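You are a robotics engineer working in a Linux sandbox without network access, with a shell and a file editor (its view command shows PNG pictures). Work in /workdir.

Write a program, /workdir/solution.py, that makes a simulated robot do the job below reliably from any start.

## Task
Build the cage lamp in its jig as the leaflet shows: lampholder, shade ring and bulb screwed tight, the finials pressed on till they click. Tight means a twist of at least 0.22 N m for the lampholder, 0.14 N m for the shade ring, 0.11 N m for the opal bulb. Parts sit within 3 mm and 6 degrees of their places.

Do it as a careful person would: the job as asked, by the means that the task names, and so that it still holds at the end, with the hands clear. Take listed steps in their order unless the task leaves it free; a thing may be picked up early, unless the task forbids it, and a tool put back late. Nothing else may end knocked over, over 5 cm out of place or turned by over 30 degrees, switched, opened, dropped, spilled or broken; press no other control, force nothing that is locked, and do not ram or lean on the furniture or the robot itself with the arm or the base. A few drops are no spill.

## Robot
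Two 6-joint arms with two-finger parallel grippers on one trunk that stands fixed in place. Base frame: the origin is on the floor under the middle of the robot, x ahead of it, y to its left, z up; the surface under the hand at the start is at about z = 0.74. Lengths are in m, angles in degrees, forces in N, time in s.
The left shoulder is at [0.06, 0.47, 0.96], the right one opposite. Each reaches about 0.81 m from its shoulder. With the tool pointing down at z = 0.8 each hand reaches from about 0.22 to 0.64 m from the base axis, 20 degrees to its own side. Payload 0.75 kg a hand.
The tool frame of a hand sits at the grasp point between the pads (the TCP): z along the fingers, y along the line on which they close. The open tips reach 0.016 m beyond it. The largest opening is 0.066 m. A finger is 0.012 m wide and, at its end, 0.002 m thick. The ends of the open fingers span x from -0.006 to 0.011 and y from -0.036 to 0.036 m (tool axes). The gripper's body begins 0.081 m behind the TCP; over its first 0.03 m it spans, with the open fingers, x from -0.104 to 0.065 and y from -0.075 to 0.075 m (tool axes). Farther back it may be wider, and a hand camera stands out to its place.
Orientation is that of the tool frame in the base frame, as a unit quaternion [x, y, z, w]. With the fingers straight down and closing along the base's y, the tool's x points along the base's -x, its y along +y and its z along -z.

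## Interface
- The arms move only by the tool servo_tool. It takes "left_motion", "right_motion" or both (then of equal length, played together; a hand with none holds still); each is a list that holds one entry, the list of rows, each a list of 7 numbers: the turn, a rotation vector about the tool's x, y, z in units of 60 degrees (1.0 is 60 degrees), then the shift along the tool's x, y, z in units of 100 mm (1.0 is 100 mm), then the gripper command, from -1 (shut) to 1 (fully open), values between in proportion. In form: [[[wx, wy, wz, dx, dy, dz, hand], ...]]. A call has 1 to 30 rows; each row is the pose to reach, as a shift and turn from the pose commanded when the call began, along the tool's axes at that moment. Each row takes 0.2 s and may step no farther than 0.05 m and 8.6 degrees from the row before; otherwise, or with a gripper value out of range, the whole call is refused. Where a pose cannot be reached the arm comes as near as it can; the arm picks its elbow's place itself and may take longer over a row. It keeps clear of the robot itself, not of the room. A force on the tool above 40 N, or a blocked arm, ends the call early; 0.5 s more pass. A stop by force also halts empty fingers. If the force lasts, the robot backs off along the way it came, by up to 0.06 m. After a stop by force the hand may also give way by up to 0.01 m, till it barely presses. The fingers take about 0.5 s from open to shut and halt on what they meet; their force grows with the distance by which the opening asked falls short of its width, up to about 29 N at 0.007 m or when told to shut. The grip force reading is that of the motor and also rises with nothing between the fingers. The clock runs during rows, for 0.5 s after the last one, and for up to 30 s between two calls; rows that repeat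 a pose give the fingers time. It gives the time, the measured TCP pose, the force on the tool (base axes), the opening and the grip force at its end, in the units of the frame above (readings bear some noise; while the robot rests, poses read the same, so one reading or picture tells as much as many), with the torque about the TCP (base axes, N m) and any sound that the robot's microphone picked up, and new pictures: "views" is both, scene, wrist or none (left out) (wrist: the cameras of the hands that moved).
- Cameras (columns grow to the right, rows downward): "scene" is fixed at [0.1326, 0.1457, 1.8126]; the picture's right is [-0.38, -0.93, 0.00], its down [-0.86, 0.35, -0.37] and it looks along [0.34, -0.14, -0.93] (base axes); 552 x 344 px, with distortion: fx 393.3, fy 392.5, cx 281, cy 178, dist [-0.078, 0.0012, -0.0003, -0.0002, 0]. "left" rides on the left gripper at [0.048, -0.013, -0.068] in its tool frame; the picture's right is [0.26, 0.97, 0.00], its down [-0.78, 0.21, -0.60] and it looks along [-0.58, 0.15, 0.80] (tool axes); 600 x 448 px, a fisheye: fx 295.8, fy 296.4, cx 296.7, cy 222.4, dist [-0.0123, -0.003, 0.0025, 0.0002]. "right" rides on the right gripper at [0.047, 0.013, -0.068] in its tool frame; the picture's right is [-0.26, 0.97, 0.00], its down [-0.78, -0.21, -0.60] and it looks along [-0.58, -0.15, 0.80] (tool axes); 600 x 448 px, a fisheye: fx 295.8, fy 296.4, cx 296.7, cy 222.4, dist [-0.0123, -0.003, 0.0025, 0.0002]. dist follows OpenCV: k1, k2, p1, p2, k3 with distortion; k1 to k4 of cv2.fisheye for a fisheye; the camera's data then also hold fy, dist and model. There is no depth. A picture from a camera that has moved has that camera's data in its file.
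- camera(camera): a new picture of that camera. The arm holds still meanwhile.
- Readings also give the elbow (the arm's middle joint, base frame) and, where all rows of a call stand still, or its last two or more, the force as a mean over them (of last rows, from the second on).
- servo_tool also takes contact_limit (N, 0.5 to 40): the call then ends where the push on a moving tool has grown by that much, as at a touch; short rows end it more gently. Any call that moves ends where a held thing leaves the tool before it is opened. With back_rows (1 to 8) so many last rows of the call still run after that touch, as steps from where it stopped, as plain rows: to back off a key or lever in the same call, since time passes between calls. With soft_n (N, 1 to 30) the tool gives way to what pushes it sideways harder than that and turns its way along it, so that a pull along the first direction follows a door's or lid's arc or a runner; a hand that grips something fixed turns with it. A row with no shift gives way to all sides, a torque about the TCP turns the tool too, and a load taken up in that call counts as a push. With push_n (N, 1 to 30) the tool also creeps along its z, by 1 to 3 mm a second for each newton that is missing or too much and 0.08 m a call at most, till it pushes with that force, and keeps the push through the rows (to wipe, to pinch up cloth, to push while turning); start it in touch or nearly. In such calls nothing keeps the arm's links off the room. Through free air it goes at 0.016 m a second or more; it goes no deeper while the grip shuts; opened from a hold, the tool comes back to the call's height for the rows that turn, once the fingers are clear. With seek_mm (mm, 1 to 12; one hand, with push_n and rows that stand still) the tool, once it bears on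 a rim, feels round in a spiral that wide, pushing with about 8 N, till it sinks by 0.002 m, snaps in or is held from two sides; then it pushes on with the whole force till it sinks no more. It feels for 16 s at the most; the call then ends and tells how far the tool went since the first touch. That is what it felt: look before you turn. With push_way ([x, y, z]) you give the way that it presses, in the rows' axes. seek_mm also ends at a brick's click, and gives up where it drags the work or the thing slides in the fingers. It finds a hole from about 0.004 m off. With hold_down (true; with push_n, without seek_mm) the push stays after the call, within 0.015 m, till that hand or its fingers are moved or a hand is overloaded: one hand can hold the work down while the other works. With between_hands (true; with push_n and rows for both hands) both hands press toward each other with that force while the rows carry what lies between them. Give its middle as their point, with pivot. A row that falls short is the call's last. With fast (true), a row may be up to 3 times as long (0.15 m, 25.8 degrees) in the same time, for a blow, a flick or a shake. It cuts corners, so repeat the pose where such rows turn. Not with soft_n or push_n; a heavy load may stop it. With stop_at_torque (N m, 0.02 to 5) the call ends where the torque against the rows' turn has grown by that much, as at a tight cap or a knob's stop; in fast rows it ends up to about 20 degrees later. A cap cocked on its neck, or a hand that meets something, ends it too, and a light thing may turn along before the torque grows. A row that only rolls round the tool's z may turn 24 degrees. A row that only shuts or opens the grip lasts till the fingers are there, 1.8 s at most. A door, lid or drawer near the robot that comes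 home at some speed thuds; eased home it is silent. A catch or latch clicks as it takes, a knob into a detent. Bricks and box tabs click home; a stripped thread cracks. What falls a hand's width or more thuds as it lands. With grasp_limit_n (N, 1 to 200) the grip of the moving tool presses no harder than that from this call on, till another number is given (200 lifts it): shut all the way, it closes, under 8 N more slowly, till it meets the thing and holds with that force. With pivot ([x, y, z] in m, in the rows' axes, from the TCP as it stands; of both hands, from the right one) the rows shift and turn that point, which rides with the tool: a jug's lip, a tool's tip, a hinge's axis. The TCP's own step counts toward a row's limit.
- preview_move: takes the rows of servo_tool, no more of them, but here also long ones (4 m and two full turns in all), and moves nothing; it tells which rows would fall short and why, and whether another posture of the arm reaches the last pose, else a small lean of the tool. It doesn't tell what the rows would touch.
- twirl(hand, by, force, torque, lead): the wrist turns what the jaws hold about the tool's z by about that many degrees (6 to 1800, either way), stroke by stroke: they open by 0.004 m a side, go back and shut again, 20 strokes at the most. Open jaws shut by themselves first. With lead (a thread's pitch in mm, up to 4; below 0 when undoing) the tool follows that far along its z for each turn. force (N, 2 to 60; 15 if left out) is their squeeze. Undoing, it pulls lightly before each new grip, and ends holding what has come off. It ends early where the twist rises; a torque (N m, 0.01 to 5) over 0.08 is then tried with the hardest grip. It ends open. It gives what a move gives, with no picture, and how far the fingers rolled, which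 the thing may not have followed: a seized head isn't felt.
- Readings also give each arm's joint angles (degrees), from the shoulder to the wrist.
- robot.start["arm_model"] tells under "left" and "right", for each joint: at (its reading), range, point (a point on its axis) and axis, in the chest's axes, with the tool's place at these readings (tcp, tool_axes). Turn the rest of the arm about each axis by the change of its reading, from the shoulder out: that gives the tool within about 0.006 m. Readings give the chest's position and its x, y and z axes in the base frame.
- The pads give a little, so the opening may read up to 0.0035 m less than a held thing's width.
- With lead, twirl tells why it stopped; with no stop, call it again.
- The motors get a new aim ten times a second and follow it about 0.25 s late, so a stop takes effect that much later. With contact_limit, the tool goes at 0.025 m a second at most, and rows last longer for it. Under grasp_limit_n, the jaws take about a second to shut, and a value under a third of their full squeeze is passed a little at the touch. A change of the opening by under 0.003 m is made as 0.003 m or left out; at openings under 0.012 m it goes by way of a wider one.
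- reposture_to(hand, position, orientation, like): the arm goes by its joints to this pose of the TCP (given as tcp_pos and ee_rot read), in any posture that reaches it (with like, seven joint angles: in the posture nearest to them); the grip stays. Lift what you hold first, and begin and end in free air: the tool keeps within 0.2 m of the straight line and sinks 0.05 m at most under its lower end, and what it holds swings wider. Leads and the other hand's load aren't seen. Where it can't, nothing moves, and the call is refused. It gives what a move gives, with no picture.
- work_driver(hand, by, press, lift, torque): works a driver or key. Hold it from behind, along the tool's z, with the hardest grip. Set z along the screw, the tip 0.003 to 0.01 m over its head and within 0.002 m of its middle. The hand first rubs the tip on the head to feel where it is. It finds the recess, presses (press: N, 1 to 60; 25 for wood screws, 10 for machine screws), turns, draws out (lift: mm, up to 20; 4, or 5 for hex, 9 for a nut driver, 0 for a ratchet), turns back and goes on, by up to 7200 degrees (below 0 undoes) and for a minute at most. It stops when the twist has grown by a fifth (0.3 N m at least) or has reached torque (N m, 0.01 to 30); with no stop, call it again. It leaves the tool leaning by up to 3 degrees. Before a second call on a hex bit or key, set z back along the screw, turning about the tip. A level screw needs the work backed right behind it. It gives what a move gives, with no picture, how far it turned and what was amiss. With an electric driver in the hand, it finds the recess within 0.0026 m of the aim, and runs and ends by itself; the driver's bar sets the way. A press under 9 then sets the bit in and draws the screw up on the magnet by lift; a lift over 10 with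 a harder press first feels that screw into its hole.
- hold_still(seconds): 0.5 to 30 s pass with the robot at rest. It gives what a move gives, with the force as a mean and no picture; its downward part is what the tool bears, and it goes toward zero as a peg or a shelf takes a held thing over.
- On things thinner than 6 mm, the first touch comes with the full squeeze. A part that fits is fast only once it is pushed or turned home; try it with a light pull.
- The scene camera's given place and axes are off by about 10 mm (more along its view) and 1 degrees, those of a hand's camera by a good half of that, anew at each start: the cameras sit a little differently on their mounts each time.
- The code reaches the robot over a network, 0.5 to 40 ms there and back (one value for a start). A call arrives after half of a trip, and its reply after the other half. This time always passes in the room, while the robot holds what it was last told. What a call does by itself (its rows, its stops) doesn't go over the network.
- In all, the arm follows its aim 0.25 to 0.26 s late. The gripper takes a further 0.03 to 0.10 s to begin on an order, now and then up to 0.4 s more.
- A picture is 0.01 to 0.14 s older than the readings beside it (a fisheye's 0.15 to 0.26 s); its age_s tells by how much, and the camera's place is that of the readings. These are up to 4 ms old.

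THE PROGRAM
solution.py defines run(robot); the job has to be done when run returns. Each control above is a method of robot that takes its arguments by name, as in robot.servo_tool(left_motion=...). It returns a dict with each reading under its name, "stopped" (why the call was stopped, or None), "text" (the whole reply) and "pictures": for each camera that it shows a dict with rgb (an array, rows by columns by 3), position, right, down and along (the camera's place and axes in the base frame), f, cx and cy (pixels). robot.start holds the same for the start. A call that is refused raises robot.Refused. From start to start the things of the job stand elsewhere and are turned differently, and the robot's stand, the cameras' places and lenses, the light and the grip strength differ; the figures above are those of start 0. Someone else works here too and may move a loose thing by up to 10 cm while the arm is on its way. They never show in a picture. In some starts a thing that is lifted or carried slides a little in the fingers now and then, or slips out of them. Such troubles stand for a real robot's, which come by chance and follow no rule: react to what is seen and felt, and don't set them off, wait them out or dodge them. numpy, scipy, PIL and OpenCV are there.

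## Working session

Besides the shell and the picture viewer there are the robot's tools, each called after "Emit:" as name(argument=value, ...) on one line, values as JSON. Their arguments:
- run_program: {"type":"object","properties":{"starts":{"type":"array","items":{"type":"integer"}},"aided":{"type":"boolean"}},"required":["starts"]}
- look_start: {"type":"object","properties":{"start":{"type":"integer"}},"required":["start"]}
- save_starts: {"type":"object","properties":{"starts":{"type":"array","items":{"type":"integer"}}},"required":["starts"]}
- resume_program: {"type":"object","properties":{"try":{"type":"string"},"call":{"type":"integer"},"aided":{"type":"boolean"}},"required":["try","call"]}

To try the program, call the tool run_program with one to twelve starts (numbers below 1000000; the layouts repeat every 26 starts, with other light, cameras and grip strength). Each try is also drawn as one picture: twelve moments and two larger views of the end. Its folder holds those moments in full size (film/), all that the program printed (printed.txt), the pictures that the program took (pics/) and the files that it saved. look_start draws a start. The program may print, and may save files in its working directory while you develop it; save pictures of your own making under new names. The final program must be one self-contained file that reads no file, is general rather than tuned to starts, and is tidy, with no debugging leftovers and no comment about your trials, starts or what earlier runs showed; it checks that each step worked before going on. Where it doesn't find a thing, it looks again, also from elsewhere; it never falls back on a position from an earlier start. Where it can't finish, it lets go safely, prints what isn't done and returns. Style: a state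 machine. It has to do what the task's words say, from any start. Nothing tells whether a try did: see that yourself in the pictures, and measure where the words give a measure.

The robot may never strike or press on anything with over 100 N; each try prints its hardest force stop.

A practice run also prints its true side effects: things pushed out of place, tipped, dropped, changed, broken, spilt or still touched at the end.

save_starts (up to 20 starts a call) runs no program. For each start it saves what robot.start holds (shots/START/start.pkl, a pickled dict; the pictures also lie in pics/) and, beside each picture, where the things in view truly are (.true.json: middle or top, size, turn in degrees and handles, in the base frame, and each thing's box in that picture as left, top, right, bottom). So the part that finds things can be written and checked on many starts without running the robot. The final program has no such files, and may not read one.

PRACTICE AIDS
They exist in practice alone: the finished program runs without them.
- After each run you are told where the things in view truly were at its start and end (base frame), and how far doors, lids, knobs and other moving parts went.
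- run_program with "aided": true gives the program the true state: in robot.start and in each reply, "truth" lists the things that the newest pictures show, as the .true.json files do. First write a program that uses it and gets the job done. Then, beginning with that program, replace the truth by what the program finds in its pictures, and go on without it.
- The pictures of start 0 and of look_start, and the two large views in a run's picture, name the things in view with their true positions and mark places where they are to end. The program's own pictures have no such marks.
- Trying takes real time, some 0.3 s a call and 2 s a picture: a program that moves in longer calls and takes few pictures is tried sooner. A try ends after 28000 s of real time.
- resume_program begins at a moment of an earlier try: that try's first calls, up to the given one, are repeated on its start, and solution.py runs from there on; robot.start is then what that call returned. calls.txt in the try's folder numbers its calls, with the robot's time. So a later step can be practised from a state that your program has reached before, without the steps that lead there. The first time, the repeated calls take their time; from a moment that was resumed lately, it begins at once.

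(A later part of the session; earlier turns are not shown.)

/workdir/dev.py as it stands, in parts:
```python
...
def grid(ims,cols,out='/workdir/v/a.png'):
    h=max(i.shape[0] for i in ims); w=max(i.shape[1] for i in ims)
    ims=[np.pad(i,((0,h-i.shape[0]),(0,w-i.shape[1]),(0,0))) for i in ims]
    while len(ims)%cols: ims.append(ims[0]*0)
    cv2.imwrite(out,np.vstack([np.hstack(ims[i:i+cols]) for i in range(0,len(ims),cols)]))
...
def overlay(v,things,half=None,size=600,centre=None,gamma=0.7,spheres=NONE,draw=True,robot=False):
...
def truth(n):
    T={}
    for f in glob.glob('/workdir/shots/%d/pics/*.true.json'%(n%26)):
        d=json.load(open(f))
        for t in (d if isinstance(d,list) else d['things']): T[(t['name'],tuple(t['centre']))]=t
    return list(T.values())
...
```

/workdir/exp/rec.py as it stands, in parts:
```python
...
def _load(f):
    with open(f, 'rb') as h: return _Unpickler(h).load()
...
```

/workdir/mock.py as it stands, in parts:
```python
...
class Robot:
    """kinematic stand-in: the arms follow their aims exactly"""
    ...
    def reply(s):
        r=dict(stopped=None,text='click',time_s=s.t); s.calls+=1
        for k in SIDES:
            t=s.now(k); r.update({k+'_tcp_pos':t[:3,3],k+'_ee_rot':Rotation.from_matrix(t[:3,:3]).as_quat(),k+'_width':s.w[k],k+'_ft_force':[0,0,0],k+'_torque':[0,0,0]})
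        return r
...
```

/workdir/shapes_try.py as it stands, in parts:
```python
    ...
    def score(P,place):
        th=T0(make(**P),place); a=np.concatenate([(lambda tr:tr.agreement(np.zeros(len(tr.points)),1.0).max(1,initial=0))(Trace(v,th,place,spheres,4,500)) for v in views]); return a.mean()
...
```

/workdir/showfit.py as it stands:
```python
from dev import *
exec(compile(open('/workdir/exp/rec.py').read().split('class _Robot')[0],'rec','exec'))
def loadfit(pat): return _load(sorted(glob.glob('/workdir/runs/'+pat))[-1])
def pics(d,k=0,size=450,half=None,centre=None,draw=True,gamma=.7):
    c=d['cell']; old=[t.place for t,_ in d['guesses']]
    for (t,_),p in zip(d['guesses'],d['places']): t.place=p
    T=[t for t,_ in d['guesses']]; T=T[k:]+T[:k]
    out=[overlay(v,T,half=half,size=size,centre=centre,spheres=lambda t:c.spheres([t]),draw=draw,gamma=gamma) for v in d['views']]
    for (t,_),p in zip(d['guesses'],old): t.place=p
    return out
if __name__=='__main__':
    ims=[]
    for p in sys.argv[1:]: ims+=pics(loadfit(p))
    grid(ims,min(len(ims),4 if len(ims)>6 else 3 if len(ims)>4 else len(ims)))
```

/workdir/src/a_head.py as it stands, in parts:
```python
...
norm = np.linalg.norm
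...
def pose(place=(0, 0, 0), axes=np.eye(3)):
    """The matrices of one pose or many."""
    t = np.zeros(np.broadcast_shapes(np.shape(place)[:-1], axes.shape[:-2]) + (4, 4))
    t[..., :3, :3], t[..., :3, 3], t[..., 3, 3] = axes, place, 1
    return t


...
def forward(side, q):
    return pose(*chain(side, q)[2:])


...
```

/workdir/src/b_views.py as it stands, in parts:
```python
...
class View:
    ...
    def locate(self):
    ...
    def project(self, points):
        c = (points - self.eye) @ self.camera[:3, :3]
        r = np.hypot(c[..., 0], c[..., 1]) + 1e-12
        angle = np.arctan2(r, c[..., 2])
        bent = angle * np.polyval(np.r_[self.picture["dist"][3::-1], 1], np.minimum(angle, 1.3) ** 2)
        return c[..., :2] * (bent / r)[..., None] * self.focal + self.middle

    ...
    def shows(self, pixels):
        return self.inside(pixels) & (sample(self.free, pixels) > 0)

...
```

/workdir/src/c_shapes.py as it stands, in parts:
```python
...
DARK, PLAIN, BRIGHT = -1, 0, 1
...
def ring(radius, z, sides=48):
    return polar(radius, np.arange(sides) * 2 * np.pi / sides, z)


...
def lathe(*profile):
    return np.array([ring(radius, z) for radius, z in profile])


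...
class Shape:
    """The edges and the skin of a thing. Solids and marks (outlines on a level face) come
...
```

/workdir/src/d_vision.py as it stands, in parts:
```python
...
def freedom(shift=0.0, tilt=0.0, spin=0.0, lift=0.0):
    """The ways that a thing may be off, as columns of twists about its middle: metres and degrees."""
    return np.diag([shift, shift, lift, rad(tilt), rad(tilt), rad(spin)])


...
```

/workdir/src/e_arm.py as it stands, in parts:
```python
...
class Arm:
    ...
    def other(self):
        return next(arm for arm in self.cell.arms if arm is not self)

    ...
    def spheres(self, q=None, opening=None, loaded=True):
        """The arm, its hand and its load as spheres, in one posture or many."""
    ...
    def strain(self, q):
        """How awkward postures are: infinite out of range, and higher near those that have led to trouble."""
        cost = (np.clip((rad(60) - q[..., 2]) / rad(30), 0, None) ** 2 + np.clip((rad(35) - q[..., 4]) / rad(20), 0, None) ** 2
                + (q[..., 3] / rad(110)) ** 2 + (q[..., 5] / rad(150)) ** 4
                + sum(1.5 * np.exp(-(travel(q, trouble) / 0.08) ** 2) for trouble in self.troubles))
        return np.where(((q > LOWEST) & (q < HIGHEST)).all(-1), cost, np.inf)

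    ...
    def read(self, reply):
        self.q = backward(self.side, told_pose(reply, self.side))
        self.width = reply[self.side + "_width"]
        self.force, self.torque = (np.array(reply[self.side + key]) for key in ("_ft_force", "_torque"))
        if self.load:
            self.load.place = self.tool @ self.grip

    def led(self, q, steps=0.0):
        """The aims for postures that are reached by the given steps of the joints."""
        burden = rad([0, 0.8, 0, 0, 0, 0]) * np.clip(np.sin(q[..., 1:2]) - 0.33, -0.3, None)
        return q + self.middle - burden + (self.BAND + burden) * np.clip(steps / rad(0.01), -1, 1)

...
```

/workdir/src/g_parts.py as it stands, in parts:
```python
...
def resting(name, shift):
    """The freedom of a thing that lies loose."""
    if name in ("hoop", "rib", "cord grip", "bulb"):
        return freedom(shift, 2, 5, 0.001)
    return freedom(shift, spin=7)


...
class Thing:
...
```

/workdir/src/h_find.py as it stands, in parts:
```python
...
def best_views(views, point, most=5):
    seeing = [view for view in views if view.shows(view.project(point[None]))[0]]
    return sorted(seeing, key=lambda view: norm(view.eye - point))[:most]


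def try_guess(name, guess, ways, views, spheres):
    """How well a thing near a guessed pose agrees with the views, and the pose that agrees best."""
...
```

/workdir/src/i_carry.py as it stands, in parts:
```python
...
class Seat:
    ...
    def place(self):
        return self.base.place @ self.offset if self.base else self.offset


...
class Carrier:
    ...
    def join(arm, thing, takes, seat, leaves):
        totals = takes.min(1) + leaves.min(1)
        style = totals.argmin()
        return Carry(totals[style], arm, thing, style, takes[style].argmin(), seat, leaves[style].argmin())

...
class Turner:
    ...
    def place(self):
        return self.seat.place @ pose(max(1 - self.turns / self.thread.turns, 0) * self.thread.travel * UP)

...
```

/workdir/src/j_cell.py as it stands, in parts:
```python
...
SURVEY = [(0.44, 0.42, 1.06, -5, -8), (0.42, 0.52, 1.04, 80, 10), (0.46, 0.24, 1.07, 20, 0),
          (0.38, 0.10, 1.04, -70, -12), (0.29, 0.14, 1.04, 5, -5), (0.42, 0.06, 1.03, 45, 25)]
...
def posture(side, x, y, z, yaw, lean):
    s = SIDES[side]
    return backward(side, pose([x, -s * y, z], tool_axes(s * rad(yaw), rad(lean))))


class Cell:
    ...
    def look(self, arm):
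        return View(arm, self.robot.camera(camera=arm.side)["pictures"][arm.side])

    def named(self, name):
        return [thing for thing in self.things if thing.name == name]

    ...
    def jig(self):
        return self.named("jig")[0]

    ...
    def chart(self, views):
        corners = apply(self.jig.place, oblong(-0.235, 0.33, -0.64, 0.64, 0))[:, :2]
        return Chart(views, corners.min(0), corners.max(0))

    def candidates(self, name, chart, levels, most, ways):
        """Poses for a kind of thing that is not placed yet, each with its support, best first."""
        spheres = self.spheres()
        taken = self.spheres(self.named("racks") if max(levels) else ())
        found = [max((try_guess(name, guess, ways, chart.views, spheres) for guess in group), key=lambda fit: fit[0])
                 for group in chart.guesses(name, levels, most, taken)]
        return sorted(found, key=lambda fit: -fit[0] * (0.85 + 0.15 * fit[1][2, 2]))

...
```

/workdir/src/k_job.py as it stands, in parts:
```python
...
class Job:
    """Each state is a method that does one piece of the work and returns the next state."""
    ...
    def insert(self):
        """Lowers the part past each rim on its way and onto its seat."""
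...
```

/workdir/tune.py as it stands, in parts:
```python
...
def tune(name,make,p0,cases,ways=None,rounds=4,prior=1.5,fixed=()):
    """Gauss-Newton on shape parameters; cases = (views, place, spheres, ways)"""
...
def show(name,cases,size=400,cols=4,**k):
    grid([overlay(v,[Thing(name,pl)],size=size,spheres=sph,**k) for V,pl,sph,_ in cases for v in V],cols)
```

```bash
cd /workdir && export OMP_NUM_THREADS=1 && grep -h "FIT.*finial" runs/015*/log.txt | cut -c1-120; python - <<'P'
from showfit import *
ims=[]
for p in ['015_start11/fit/0030*','015_start20/fit/0028*','015_start13/fit/0029*','015_start5/fit/0028*']:
    d=loadfit(p); ims+=pics(d,size=350,half=35)+pics(d,size=350,half=35,draw=False)
grid(ims,4)
job,_=_load(sorted(glob.glob('runs/015_start13/ck/*choose*'))[-1])
print([t.middle*1e3 for t in job.cell.named('finial')])
P
```

```text
  FIT 0030_2_finial 1 finial 0.43/75 d[-1.3 -0.1 0.0][0.0 0.0 0.0] drift [-0.3 -0.0 0.3]
  FIT 0029_2_finial 1 finial 0.63/92 d[-2.0 -0.1 0.0][0.0 0.0 0.0] drift [-0.5 -0.0 0.2]
  FIT 0038_3_finial 1 finial 0.03/96 d[0.1 -0.3 0.0][0.0 0.0 0.0] drift [0.0 -0.1 0.0]
  FIT 0029_2_finial 1 finial 0.77/77 d[-1.0 0.9 0.0][0.0 0.0 0.0] drift [-0.2 0.2 0.8]
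  FIT 0028_2_finial 1 finial 0.47/96 d[0.0 -0.2 0.0][0.0 0.0 0.0] drift [0.0 -0.1 0.2]
  FIT 0028_2_finial 1 finial 0.65/81 d[-0.2 0.6 0.0][0.0 0.0 0.0] drift [-0.1 0.1 0.4]
  FIT 0028_2_finial 1 finial 0.80/79 d[-1.2 0.0 0.0][0.0 0.0 0.0] drift [-0.3 0.0 0.7]
  FIT 0029_2_finial 1 finial 0.60/93 d[-0.3 0.3 0.0][0.0 0.0 0.0] drift [-0.1 0.1 0.7]
  FIT 0038_3_finial 1 finial 0.46/96 d[-0.0 -0.0 0.0][0.0 0.0 0.0] drift [-0.0 -0.0 0.1]Traceback (most recent call last):
  File "<stdin>", line 6, in <module>
NameError: name '_load' is not defined. Did you mean: 'float'?
```

View /workdir/v/a.png

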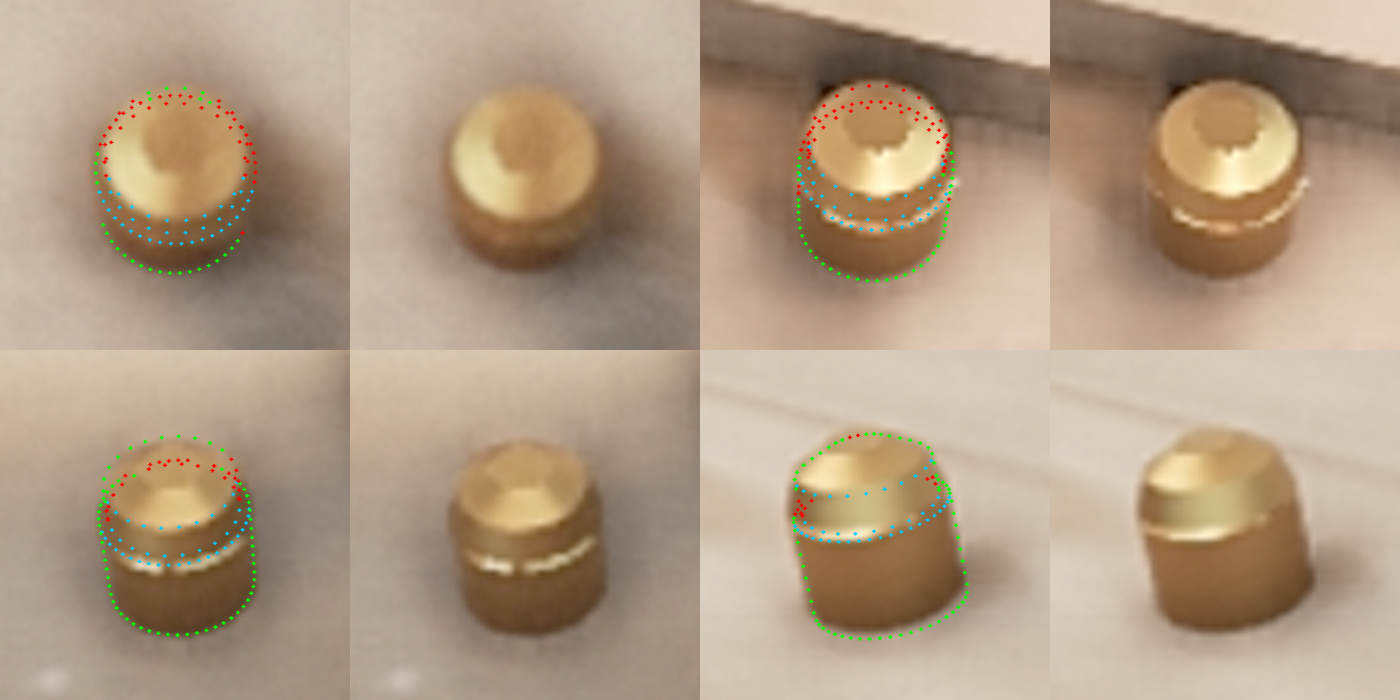

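```bash
cd /workdir && cat tune.py; cat src/h_find.py
```

```text
from showfit import *
from showfit import _load
def tune(name,make,p0,cases,ways=None,rounds=4,prior=1.5,fixed=()):
    """Gauss-Newton on shape parameters; cases = (views, place, spheres, ways)"""
    keys=[k for k in p0 if k not in fixed]; p=dict(p0); cases=[list(c) for c in cases]
    for r in range(rounds):
        S=make(**p); SHAPES[name]=lambda:S; shape_of.cache_clear(); N=np.eye(len(keys))/prior**2; g=np.array([(p0[k]-p[k]) for k in keys])/prior**2; sup=[]
        dP=[]
        for k in keys:
            for h in (1e-3,-1e-3):
                S2=make(**{**p,k:p[k]+h})
                if len(S2.points)==len(S.points): break
            dP.append((S2.points-S.points)/h)
        dP=np.array(dP); tree=cKDTree(S.points)
        for c in cases:
            V,place,sph,w=c; t=Thing(name,place); f=Fit([Guess([t],w)],V,lambda _:sph,0.0007); c[1]=t.place=place=f.places[t]; sup.append(f.support[t]); G=Guess([t],w)
            A=[];b=[];ww=[]
            for n,v in enumerate(V):
                tr=Trace(v,t,place,sph,6,900); idx=tree.query(apply(inverse(place),tr.points))[1]; off=tr.slide@f.drifts[n]
                fits=tr.agreement(off,2.0 if r<rounds-2 else 1.2); wt=0.3*tr.strengths*fits/(fits.sum(1,keepdims=True)+.1); m=wt.sum(1)
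                D=np.zeros((len(idx),3*len(V))); D[:,3*n:3*n+3]=tr.slide*.0007
                A.append(np.c_[np.einsum('kni,ni->nk',dP[:,idx]@place[:3,:3].T,tr.slide),G.slopes(tr),D]); b.append((wt*tr.steps).sum(1)/(m+1e-9)); ww.append(m)
            A,b,ww=np.vstack(A),np.concatenate(b),np.concatenate(ww); H=A.T@(A*ww[:,None]); h=A.T@(ww*b); K=len(keys); Hn=H[K:,K:]+np.eye(len(H)-K)
            N+=H[:K,:K]-H[:K,K:]@np.linalg.solve(Hn,H[K:,:K]); g+=h[:K]-H[:K,K:]@np.linalg.solve(Hn,h[K:])
        d=np.linalg.solve(N,g); sd=np.sqrt(np.diag(np.linalg.inv(N)))
        for k,x in zip(keys,d): p[k]+=x
        print('%.3f'%np.mean(sup),' '.join('%s=%.2f(%.2f)'%(k,p[k],s) for k,s in zip(keys,sd)))
    return p,cases
def cases_for(name,pats,ways):
    out=[]
    for pat in pats:
        for f in sorted(glob.glob('/workdir/runs/'+pat)):
            d=_load(f); c=d['cell']
            for (t,_),pl in zip(d['guesses'],d['places']):
                if t.name==name and len(d['views'])>1: out.append((d['views'],pl,c.spheres([t]),ways))
    return out
def show(name,cases,size=400,cols=4,**k):
    grid([overlay(v,[Thing(name,pl)],size=size,spheres=sph,**k) for V,pl,sph,_ in cases for v in V],cols)
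# ----------------------------------------------------------------- finding

BLACK = ((-1.05, 0.0, -0.07), (0.35, 0.1, 0.12))
BROWN = ((-0.82, 0.24, 0.12), (0.3, 0.08, 0.1))
BRASS = ((-0.55, 0.22, 0.45), (0.5, 0.15, 0.15))
WHITE = ((0.25, -0.09, -0.16), (0.14, 0.1, 0.1))

# For each kind of thing: its colour with its spread, and the turns about x that it can rest in.
LOOKS = {
    "leaflet": (WHITE, (0,)), "cord grip": (BRASS, (0, 86)), "collar": (BLACK, (0,)), "hub": (BROWN, (0,)),
    "lampholder": (WHITE, (0, 90)), "sleeve": (BRASS, (0, 90)), "shade ring": (BLACK, (0,)),
    "bulb": (WHITE, (80,)), "rib": (BLACK, (90, -90)), "hoop": (BLACK, (0,)), "finial": (BRASS, (0, 90)),
}


class Chart:
    """Maps of the table from above that show where several views see a colour at a height."""

    CELL = 0.003

    def __init__(self, views, low=(0.12, -0.74), high=(0.84, 0.6)):
        self.views, self.maps = views, {}
        self.flat = np.stack(np.meshgrid(*(np.arange(a, b, self.CELL) for a, b in zip(low, high)), indexing="ij"), -1)

    def map(self, colour, height):
        key = colour, round(height / 0.005)
        if key not in self.maps:
            points = np.dstack([self.flat, np.full(self.flat.shape[:2], TABLE + 0.005 * key[1])])
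            total, count = np.zeros((2,) + points.shape[:2], np.float32)
            for view in self.views:
                near = norm(points - view.eye, axis=-1) < 0.6
                pixels = view.project(points[near])
                shown = view.shows(pixels)
                off = (sample(view.tint, pixels) - colour[0]) / colour[1]
                total[near] += shown * np.exp(-0.5 * (off ** 2).sum(1))
                count[near] += shown
            self.maps[key] = total / (count + 0.3)
        return self.maps[key]

    def spots(self, colour, beads, level, yaws, most, taken):
        """The places and yaws at which beads cover the colour best, each with its score."""
        height = min(beads[:, 2].max() * 0.7, 0.03)
        half = int(norm(beads[:, :2], axis=1).max() / self.CELL) + 6

        def footprint(points):
            cells = np.zeros((2 * half + 1,) * 2, np.float32)
            cells[tuple(np.rint(points[:, :2].T / self.CELL).astype(int) + half)] = 1
            return cv2.morphologyEx(cells, cv2.MORPH_CLOSE, np.ones((5, 5)))

        scores = []
        for yaw in yaws:
            points = beads @ rot(2, yaw).T
            inner = footprint(points[points[:, 2] < 0.06])
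            outer = cv2.dilate(inner, np.ones((9, 9))) * (1 - cv2.dilate(footprint(points), np.ones((3, 3))))
            kernel = inner / inner.sum() - 1.3 * outer / outer.sum()
            scores.append(cv2.filter2D(self.map(colour, level + height), -1, kernel, borderType=cv2.BORDER_CONSTANT))
        best, which = np.max(scores, 0), np.argmax(scores, 0)
        peaks = np.argwhere((best == cv2.dilate(best, np.ones((9, 9)))) & (best > 0.05))
        found = [(best[i, j], pose(np.r_[self.flat[i, j], TABLE + level], rot(2, yaws[which[i, j]]))) for i, j in peaks]
        found = [spot for spot in found if not len(taken) or norm(taken[:, :2] - spot[1][:2, 3], axis=1).min() > 0.008]
        return sorted(found, key=lambda spot: -spot[0])[:most]

    def guesses(self, name, levels, most, taken):
        """Likely poses of a kind of thing that rests at one of the levels, clear of the taken spheres.
        They come in groups that differ by turns too slight to show on the chart."""
        shape, (colour, tilts) = shape_of(name), LOOKS[name]
        found = []
        for tilt in tilts:
            rest = pose(axes=rot(0, rad(tilt)))
            if tilt:
                points = apply(rest, shape.points)
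                rest = shifted(rest, -np.r_[apply(rest, shape.middle)[:2], points[:, 2].min()])
            yaws = rad(np.arange(0, 360, 15) if tilt else np.arange(-21, 22, 3) if name == "leaflet" else [0])
            turns = rad([0, 180] if tilt else [0, 15, 30, 45] if symmetry(name) == 6 else [0])
            spots = [spot for level in levels for spot in self.spots(colour, apply(rest, shape.beads), level, yaws, most, taken)]
            found += [place @ pose(axes=rot(2, turns)) @ rest for _, place in sorted(spots, key=lambda spot: -spot[0])[:most]]
        return found

    def jig_guesses(self):
        """Likely poses of the jig, from the row of rib feet beside it."""
        feet = np.vstack([np.r_[home[:2, 3], 0.04] + ring(0.003, 0, 8) for home in RIB_HOMES])
        return [place for _, place in self.spots(BLACK, feet, 0, rad(np.arange(-9, 10, 1.5)), 5, NOTHING)]


def best_views(views, point, most=5):
    seeing = [view for view in views if view.shows(view.project(point[None]))[0]]
    return sorted(seeing, key=lambda view: norm(view.eye - point))[:most]


def try_guess(name, guess, ways, views, spheres):
    """How well a thing near a guessed pose agrees with the views, and the pose that agrees best."""
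    thing = Thing(name, guess)
    views = best_views(views, thing.middle)
    if not views:
        return 0.0, guess
    fit = Fit([Guess([thing], ways)], views, lambda _: spheres)
    return fit.support[thing], fit.places[thing]
```

```bash
cd /workdir && export OMP_NUM_THREADS=1 && cat > exp/t_fin.py <<'P'
import sys; sys.path.insert(0,'/workdir')
from tune import *
from showfit import _load
cases=[]
for f in sorted(glob.glob('/workdir/runs/015*/fit/*finial*')):
    if 'start13/fit/0038' in f: continue
    d=_load(f); t=d['guesses'][0][0]
    cases.append((d['views'],d['places'][0],d['cell'].spheres([t]),freedom(.002)))
def make(r0,r1,z1,r2,z2,z0): return Shape([(lathe((r0,0),(r0,z0),(r1,z1),(r2,z2))[:, ::2],DARK)],spacing=1.2)
p,cases=tune('finial',make,dict(r0=7,z0=9.5,r1=6.4,z1=13.8,r2=3,z2=16.3),cases,rounds=5,fixed=('z0',),prior=.7)
show('finial',cases,size=350,half=35)
job,_=_load(sorted(glob.glob('/workdir/runs/015_start13/ck/*choose*'))[-1])
print([t.middle*1e3 for t in job.cell.named('finial')])
P
python exp/t_fin.py
```

```text
0.707 r0=7.28(0.08) r1=6.53(0.10) z1=14.01(0.21) r2=2.99(0.58) z2=16.25(0.39)
0.751 r0=7.38(0.08) r1=6.55(0.11) z1=14.08(0.21) r2=2.96(0.61) z2=16.23(0.40)
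0.751 r0=7.41(0.08) r1=6.52(0.11) z1=14.08(0.21) r2=2.96(0.62) z2=16.23(0.40)
0.753 r0=7.44(0.08) r1=6.38(0.11) z1=14.00(0.21) r2=2.91(0.62) z2=16.17(0.40)
0.759 r0=7.45(0.08) r1=6.35(0.11) z1=13.99(0.21) r2=2.89(0.61) z2=16.16(0.39)
[array([408.74, 153.39, 748.09]), array([369.57, 257.56, 748.09]), array([277.72,  57.52, 748.09]), array([294.94, 104.48, 748.09]), array([284.85, 173.72, 748.09]), array([375.56, 237.34, 760.09])]
```

View /workdir/v/a.png

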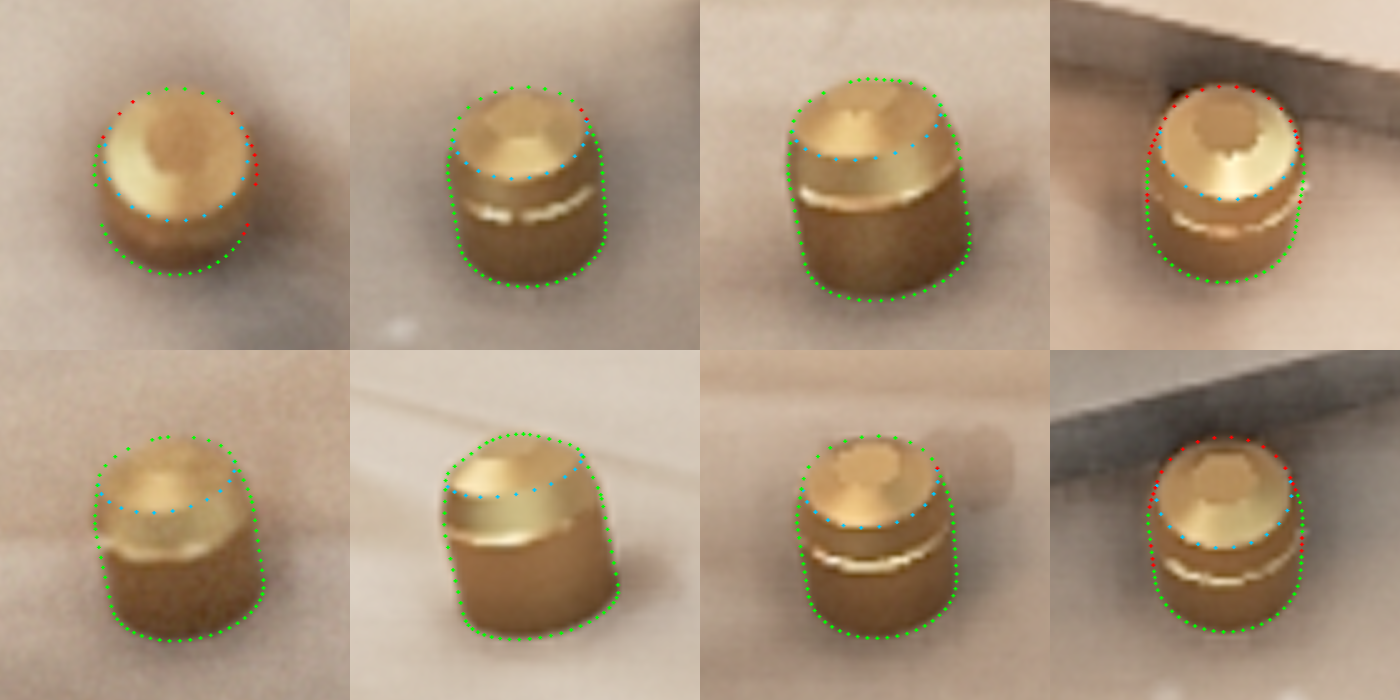

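```bash
cd /workdir && ls runs/015_start13/pics | tail -12; cat mont.py; cat src/b_views.py | sed -n 1,125p
```

```text
034_left.json
034_left.png
039_right.json
039_right.png
051_right.json
051_right.png
054_right.json
054_right.png
057_right.json
057_right.png
059_right.json
059_right.png
import sys,cv2,numpy as np
# usage: mont.py out cols scale rot files...
out,cols,sc,rot=sys.argv[1],int(sys.argv[2]),float(sys.argv[3]),int(sys.argv[4])
ims=[]
for f in sys.argv[5:]:
    im=cv2.imread(f)
    if rot: im=cv2.rotate(im,cv2.ROTATE_180)
    im=cv2.resize(im,(int(600*sc),int(448*sc)),interpolation=cv2.INTER_CUBIC if sc>1 else cv2.INTER_AREA)
    cv2.putText(im,f.split('/')[-1][:-4],(4,16),0,0.55,(0,255,0),2); ims.append(im)
while len(ims)%cols: ims.append(ims[0]*0)
cv2.imwrite(out,np.vstack([np.hstack(ims[i:i+cols]) for i in range(0,len(ims),cols)]))
# ------------------------------------------------------------- calibration

class Linkage:
    """One arm as it truly is. Its errors: joint offsets, tilt and shift of its foot, and
    turn and shift of its camera."""

    SPREAD = np.r_[rad([1, 1, 1, 3, 3, 3, 0.5, 0.5]), [0.003] * 3, rad([0.7] * 3), [0.008] * 3]

    def __init__(self, side):
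        self.side = side
        self.errors = np.zeros(len(self.SPREAD))
        self.mount = None

    def foot(self, errors=None):
        e = self.errors if errors is None else errors
        return shifted(turned(np.eye(4), np.r_[e[6:8], 0], shoulder(self.side)), e[8:11])

    def tool(self, q, errors=None):
        """The true pose of the tool at the joint readings q."""
        e = self.errors if errors is None else errors
        return self.foot(e) @ forward(self.side, q + e[:6])

    def joints(self, t):
        """The joint readings at which the tool truly has the poses t."""
        return backward(self.side, inverse(self.foot()) @ t) - self.errors[:6]

    def lens(self, errors=None):
        e = self.errors if errors is None else errors
        return pose(self.mount[:3, 3] + e[14:], turn(e[11:14]) @ self.mount[:3, :3])

    def camera(self, q, errors=None):
        return self.tool(q, errors) @ self.lens(errors)


def told_pose(reply, side):
    return pose(reply[side + "_tcp_pos"], Rotation.from_quat(reply[side + "_ee_rot"]).as_matrix())


def told_camera(picture):
    axes = np.array([picture["right"], picture["down"], picture["along"]]).T
    return pose(picture["position"], Rotation.from_matrix(axes).as_matrix())


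class View:
    """A picture of a hand's fisheye camera, with the place that it was taken from and the
    parts of the robot that stand in it."""

    def __init__(self, arm, picture):
        self.linkage, self.picture, self.width = arm.linkage, picture, arm.width
        self.other = arm.other.spheres(loaded=False)
        self.rgb = np.asarray(picture["rgb"], np.float32)
        self.focal = np.array([picture["f"], picture["fy"]])
        self.middle = np.array([picture["cx"], picture["cy"]])
        self.nudge = np.zeros(6)
        self.locate()

    def locate(self):
        link = self.linkage
        self.q = backward(link.side, told_camera(self.picture) @ inverse(link.mount))
        t = link.camera(self.q)
        self.camera = pose(t[:3, 3] + self.nudge[:3], turn(self.nudge[3:]) @ t[:3, :3])
        self.eye = self.camera[:3, 3]
        self.tool = self.camera @ inverse(link.lens())
        self.robot = np.vstack([placed(self.tool, fingers(self.width)), self.other])

    def project(self, points):
        c = (points - self.eye) @ self.camera[:3, :3]
        r = np.hypot(c[..., 0], c[..., 1]) + 1e-12
        angle = np.arctan2(r, c[..., 2])
        bent = angle * np.polyval(np.r_[self.picture["dist"][3::-1], 1], np.minimum(angle, 1.3) ** 2)
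        return c[..., :2] * (bent / r)[..., None] * self.focal + self.middle

    def inside(self, pixels, border=3):
        size = np.array(self.rgb.shape[1::-1])
        return (((pixels > border) & (pixels < size - 1 - border)).all(-1)
                & (norm((pixels - self.middle) / self.focal, axis=-1) < 1.03))

    @cached_property
    def free(self):
        """An image that is 1 where the robot is not in the way."""
        free = np.ones(self.rgb.shape[:2], np.uint8)
        rays, radii = self.robot[:, :3] - self.eye, self.robot[:, 3]
        far = norm(rays, axis=1)
        ahead = (rays @ self.camera[:3, 2] > 0.2 * far) & (far > radii)
        for pixel, size in zip(self.project(self.robot[ahead, :3]), np.arcsin(radii[ahead] / far[ahead])):
            cv2.circle(free, np.int32(pixel), int(1.1 * size * self.focal[0] + 6), 0, -1)
        return free

    def shows(self, pixels):
        return self.inside(pixels) & (sample(self.free, pixels) > 0)

    @cached_property
    def tint(self):
        """The picture as lightness, redness and yellowness against the table's colour."""
        pixels = self.project(np.stack(np.meshgrid(np.arange(0.28, 0.72, 0.01), np.arange(-0.55, 0.4, 0.01), TABLE), -1))
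        shown, logs = self.shows(pixels), np.log(self.rgb + 10)
        table = sample(logs, pixels[shown]) if shown.any() else logs[self.free > 0]
        return (logs - np.median(table, 0)) @ np.float32([[1 / 3, 1, 0.5], [1 / 3, -1, 0.5], [1 / 3, 0, -1]])


def sample(image, pixels):
    """The image's values at any array of pixel places."""
    flat = np.asarray(pixels, np.float32).reshape(-1, 2)
    count = len(flat)
    flat = np.vstack([flat, np.zeros((512 - count % 512, 2), np.float32)]).reshape(-1, 512, 2)
    values = cv2.remap(image, flat, None, cv2.INTER_LINEAR, borderMode=cv2.BORDER_REPLICATE)
    return values.reshape((-1,) + image.shape[2:])[:count].reshape(pixels.shape[:-1] + image.shape[2:])


def blur(image, sigma):
    return cv2.GaussianBlur(image, (0, 0), sigma)


class Grain:
    """The wood grain of the table top as one view shows it from straight above."""

    CORNER, EXTENT, HALF = np.array([0.14, -0.7]), np.array([0.62, 1.3]), 11

    def __init__(self, view, cell, raised_things):
        self.view, self.cell = view, cell
        cells = np.indices((self.EXTENT / cell).astype(int)).transpose(1, 2, 0)
        points = self.place(cells)
        pixels = view.project(points)
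        red = blur(view.rgb[..., 0], 1.2)
        bright = cv2.erode(np.float32(red > 0.6 * np.percentile(red, 75)), np.ones((7, 7)))
```

```bash
cd /workdir && python mont.py v/a.png 2 1.1 1 runs/015_start13/pics/05{1,4,7,9}_right.png
```

```text
(no output)
```

View /workdir/v/a.png

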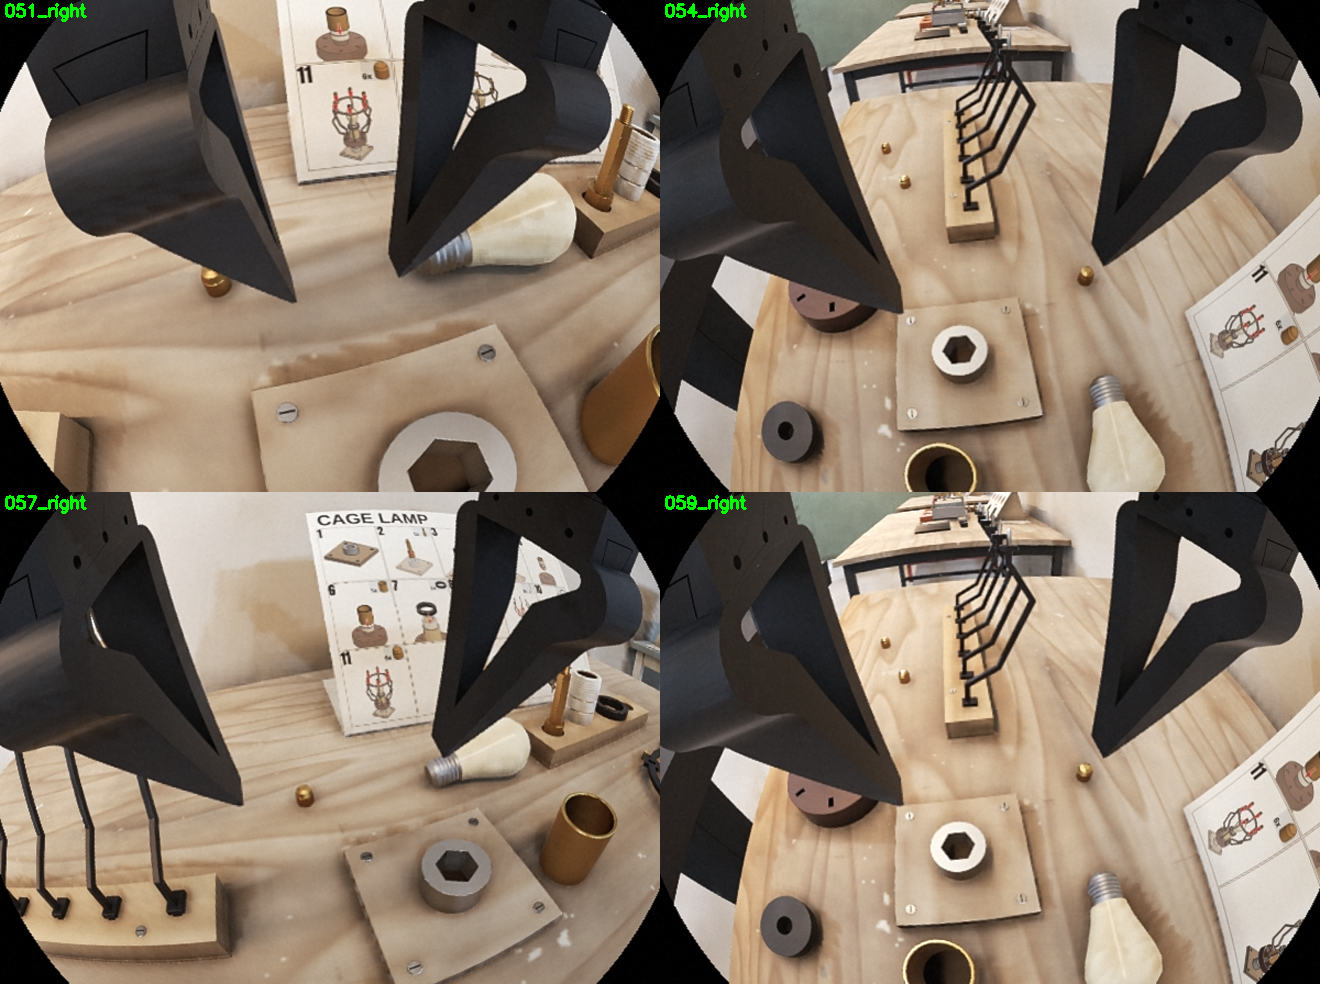

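```bash
cd /workdir && export OMP_NUM_THREADS=1 && cat sub.py && cat > exp/t_s20.py <<'P'
import sys; sys.path.insert(0,'/workdir')
from showfit import *
from showfit import _load
d=_load(glob.glob('/workdir/runs/015_start20/survey*.pkl')[0]); V=d['views']
job,_=_load(sorted(glob.glob('/workdir/runs/015_start20/ck/*tidy*'))[0]); c=job.cell
for v in V:
    v.linkage=[a for a in c.arms if a.side==v.linkage.side][0].linkage; v.locate()
ch=c.chart(V); print(ch.flat[0,0],c.jig.place[:3,3])
for s,p in c.candidates('sleeve',ch,[0],3,resting('sleeve',.004)): print(s,p[:3,3],p[2,2])
p=pose([.215,-.2,.74]); s,p=try_guess('sleeve',p,freedom(.005),V,c.spheres()); print(s,p[:3,3])
grid([overlay(v,[Thing('sleeve',p)],size=350,half=70) for v in best_views(V,p[:3,3],8)],4)
P
python exp/t_s20.py
```

```text
def sub(f,*pairs):
    f='/workdir/'+f; s=open(f).read()
    for a,b in zip(pairs[::2],pairs[1::2]):
        assert s.count(a)==1,(f,a,s.count(a)); s=s.replace(a,b)
    open(f,'w').write(s)
[ 0.19 -0.69] [ 0.42 -0.05  0.74]
0.5907243294890102 [ 0.22 -0.2   0.74] 1.0
0.4250019348739671 [ 0.23 -0.18  0.76] 6.117553164342333e-17
0.30937161914604033 [ 0.23 -0.19  0.74] 1.0
0.3613703534751224 [ 0.28 -0.3   0.76] 6.119929428307196e-17
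0.2566957339705772 [ 0.2  -0.22  0.74] 1.0
0.2546992078074803 [ 0.22 -0.16  0.76] 6.037560159388284e-17
0.5903999357176576 [ 0.22 -0.2   0.74]
```

View /workdir/v/a.png

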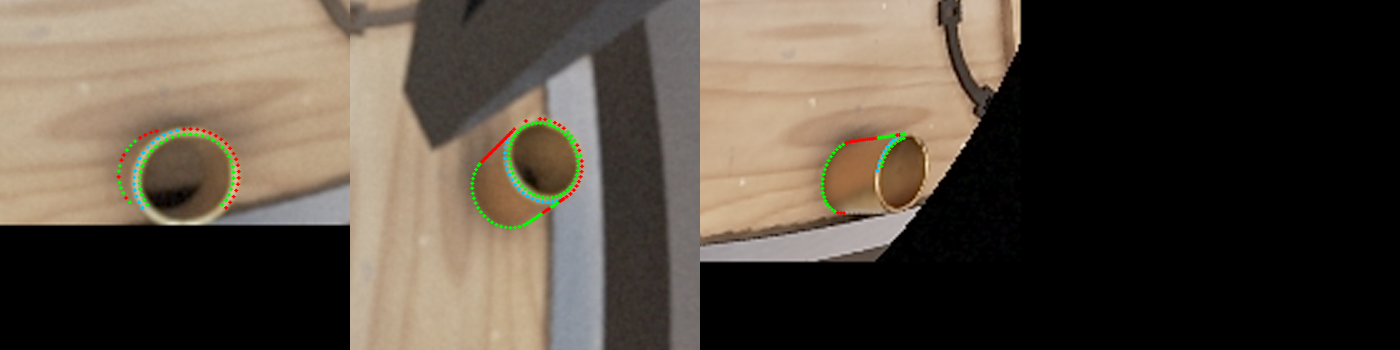

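```bash
cd /workdir && export OMP_NUM_THREADS=1 && cat > exp/cover.py <<'P'
import sys; sys.path.insert(0,'/workdir')
from mock import *
r=Robot(); job=Job(r); r.job=job; c=job.cell
X,Y=np.meshgrid(np.arange(.2,.8,.04),np.arange(.5,-.72,-.05),indexing='ij'); P=np.stack([X,Y,X*0+.76],-1)
def cover(S):
    n=np.zeros(X.shape,int)
    for a in c.arms:
        for s in S:
            q=posture(a.side,*s); assert np.isfinite(a.strain(q)),s
            r.cmd[a.side]=forward(a.side,a.led(q)); r.cmd[a.other.side]=forward(a.other.side,posture(a.other.side,*SURVEY[0]))
            for b in c.arms: b.read(r.reply())
            v=c.look(a); ok=norm(P-v.eye,axis=-1)<.5
            for d in ring(.025,0,4): ok&=v.shows(v.project(P+d))
            n+=ok
    return n
print('    ',' '.join('%2d'%abs(y*100) for y in Y[0]))
for S in (SURVEY,SURVEY[:1]+[(0.29,0.42,1.04,70,-5)]+SURVEY[1:]):
    for x,row in zip(X[:,0],cover(S)): print('%.2f'%x,' '.join('%2d'%k for k in row))
    print()
P
python exp/cover.py
```

```text
     50 45 40 35 30 25 20 15 10  5  0  4  9 14 19 24 29 34 39 44 49 54 59 64 69
0.20  0  2  2  2  1  1  1  2  1  1  2  1  1  2  1  1  1  2  2  2  0  0  0  1  0
0.24  0  2  2  2  1  1  2  3  3  3  4  3  3  3  2  1  1  2  2  2  0  0  1  1  0
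0.28  0  2  3  3  2  2  4  3  3  3  4  3  3  3  4  2  2  3  3  2  0  1  1  1  1
0.32  1  3  3  3  2  3  4  4  3  4  4  4  3  4  4  3  2  2  3  3  1  1  1  1  1
0.36  2  3  4  4  2  3  4  3  2  4  4  4  2  3  4  3  2  4  4  3  2  1  1  1  1
0.40  3  3  4  4  4  6  5  5  5  3  4  3  5  5  5  6  4  4  4  3  3  2  1  1  1
0.44  3  3  4  4  4  6  5  5  5  4  4  4  5  5  5  6  4  4  4  3  3  2  1  1  1
0.48  3  3  4  4  4  6  5  4  4  6  6  6  4  4  5  6  4  4  4  3  3  3  0  0  0
0.52  3  3  3  3  4  4  5  5  4  5  4  5  4  5  5  4  4  3  3  3  3  3  1  0  0
0.56  3  3  3  3  3  4  4  4  3  5  4  5  3  4  4  4  2  3  3  3  3  2  1  0  0
0.60  3  3  3  2  2  2  3  4  3  4  4  4  3  4  3  2  2  2  3  3  3  2  2  1  0
0.64  2  3  1  1  3  2  2  3  3  4  4  4  3  3  2  2  3  1  1  3  2  2  2  1  0
0.68  2  2  1  1  2  2  2  2  3  3  4  3  3  2  2  2  2  1  1  2  2  2  1  1  0
0.72  2  2  1  1  1  2  2  2  1  2  4  2  1  2  2  2  1  1  1  2  2  1  1  1  0
0.76  0  0  0  0  0  0  0  0  0  0  0  0  0  0  0  0  0  0  0  0  0  1  1  0  0
0.80  0  0  0  0  0  0  0  0  0  0  0  0  0  0  0  0  0  0  0  0  0  0  0  0  0

0.20  0  3  3  3  1  1  1  2  1  1  2  1  1  2  1  1  1  3  3  3  0  0  0  1  0
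0.24  0  3  3  3  1  1  2  3  3  3  4  3  3  3  2  1  1  3  3  3  0  0  1  1  0
0.28  1  3  4  4  3  3  4  3  3  3  4  3  3  3  4  2  3  4  4  3  1  1  1  1  1
0.32  2  4  4  4  3  4  5  5  3  4  4  4  3  5  5  4  3  3  4  4  2  2  1  1  1
0.36  3  4  5  5  3  4  5  4  2  4  4  4  2  4  5  4  3  5  5  4  3  2  2  1  1
0.40  4  4  5  5  5  7  6  6  5  3  4  3  5  6  6  7  5  5  5  4  4  3  2  2  1
0.44  4  4  5  5  5  7  6  6  5  4  4  4  5  6  6  7  5  5  5  4  4  3  2  2  2
0.48  4  4  4  4  5  7  6  4  4  6  6  6  4  4  6  7  5  4  4  4  4  4  1  1  1
0.52  4  4  3  3  5  5  5  5  4  5  4  5  4  5  5  5  5  3  3  4  4  4  2  1  1
0.56  4  3  3  3  3  4  4  4  3  5  4  5  3  4  4  4  2  3  3  3  4  3  2  1  0
0.60  4  3  3  2  2  2  3  4  3  4  4  4  3  4  3  2  2  2  3  3  4  3  2  1  0
0.64  2  3  1  1  3  2  2  3  3  4  4  4  3  3  2  2  3  1  1  3  2  2  2  1  0
0.68  2  2  1  1  2  2  2  2  3  3  4  3  3  2  2  2  2  1  1  2  2  2  1  1  0
0.72  2  2  1  1  1  2  2  2  1  2  4  2  1  2  2  2  1  1  1  2  2  1  1  1  0
0.76  0  0  0  0  0  0  0  0  0  0  0  0  0  0  0  0  0  0  0  0  0  1  1  0  0
0.80  0  0  0  0  0  0  0  0  0  0  0  0  0  0  0  0  0  0  0  0  0  0  0  0  0
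```

```bash
cd /workdir && export OMP_NUM_THREADS=1 && cat > exp/cover2.py <<'P'
import sys; sys.path.insert(0,'/workdir')
from mock import *
r=Robot(); job=Job(r); r.job=job; c=job.cell
P=np.array([t['centre'] for n in range(26) for t in truth(n) if 'rib' not in t['name']]); P[:,2]=.76; print(len(P),P.min(0),P.max(0))
def one(s):
    n=np.zeros(len(P))
    for a in c.arms:
        q=posture(a.side,*s)
        if not a.strain(q)<1.5: return None
        sp=a.spheres(q)
        if (sp[:,2]-sp[:,3]).min()<.985 and (sp[sp[:,3]<.04,2]-sp[sp[:,3]<.04,3]).min()<.985: return None
        r.cmd[a.side]=forward(a.side,a.led(q)); r.cmd[a.other.side]=forward(a.other.side,posture(a.other.side,*SURVEY[0]))
        for b in c.arms: b.read(r.reply())
        v=c.look(a); d=norm(P-v.eye,axis=-1); ok=d<.55
        for e in ring(.025,0,4): ok&=v.shows(v.project(P+e))
        n+=ok*np.minimum(1,(.38/d)**2)
    return n
base=sum(one(s) for s in SURVEY); score=lambda n: np.exp(-n).mean()
print(score(base),np.sort(base)[:12])
rng=np.random.default_rng(0); res=[]
for k in range(900):
    s=(round(rng.uniform(.24,.55),2),round(rng.uniform(.05,.55),2),1.03,int(rng.uniform(-100,130)/5)*5,int(rng.uniform(-30,15)/5)*5); n=one(s)
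    if n is not None: res.append((score(base+n),s,n))
res.sort(key=lambda x:x[0])
for x in res[:8]: print(x[:2],np.sort(base+x[2])[:8])
base=base+res[0][2]; res.sort(key=lambda x:score(base+x[2]))
for x in res[:5]: print(score(base+x[2]),x[1],np.sort(base+x[2])[:8])
P
python exp/cover2.py
```

```text
260 [ 0.21 -0.66  0.76] [0.76 0.44 0.76]
0.0829674911015585 [0.   0.71 0.73 0.73 0.73 0.73 0.74 0.76 0.93 1.   1.   1.  ]
(np.float64(0.04386178107627042), (0.51, 0.39, 1.03, 50, -20)) [0.75 1.62 1.66 1.67 1.69 1.7  1.7  1.72]
(np.float64(0.04466337961414087), (0.45, 0.35, 1.03, 50, -5)) [0.68 0.76 1.   1.48 1.58 1.61 1.61 1.61]
(np.float64(0.04503496183237438), (0.42, 0.25, 1.03, -25, -25)) [0.   0.93 1.45 1.48 1.52 1.52 1.52 1.52]
(np.float64(0.04520013642746401), (0.45, 0.38, 1.03, 55, -10)) [0.73 0.76 1.48 1.57 1.6  1.6  1.6  1.6 ]
(np.float64(0.045381508013341586), (0.39, 0.33, 1.03, 0, -25)) [0.   0.93 1.45 1.46 1.5  1.5  1.5  1.51]
(np.float64(0.04604552754781829), (0.41, 0.36, 1.03, 40, -10)) [0.65 1.48 1.48 1.51 1.51 1.51 1.52 1.53]
(np.float64(0.0461714808844492), (0.46, 0.4, 1.03, 55, 5)) [0.   1.   1.59 1.61 1.61 1.61 1.61 1.62]
(np.float64(0.04657628136861813), (0.45, 0.45, 1.03, 45, -10)) [0.86 1.51 1.53 1.54 1.54 1.54 1.54 1.59]
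0.024169080992684628 (0.42, 0.25, 1.03, -25, -25) [0.75 1.7  2.16 2.23 2.33 2.46 2.47 2.51]
0.024488319353832378 (0.39, 0.15, 1.03, -35, -25) [0.75 1.7  2.14 2.16 2.23 2.25 2.31 2.35]
0.024534062436910004 (0.41, 0.17, 1.03, -15, -15) [0.75 1.7  2.23 2.27 2.34 2.38 2.39 2.39]
0.024906396197500052 (0.39, 0.33, 1.03, 0, -25) [0.75 1.7  2.2  2.2  2.2  2.2  2.23 2.28]
0.02494344162501711 (0.41, 0.19, 1.03, -45, -25) [0.75 1.7  1.74 1.83 2.16 2.23 2.36 2.39]
```

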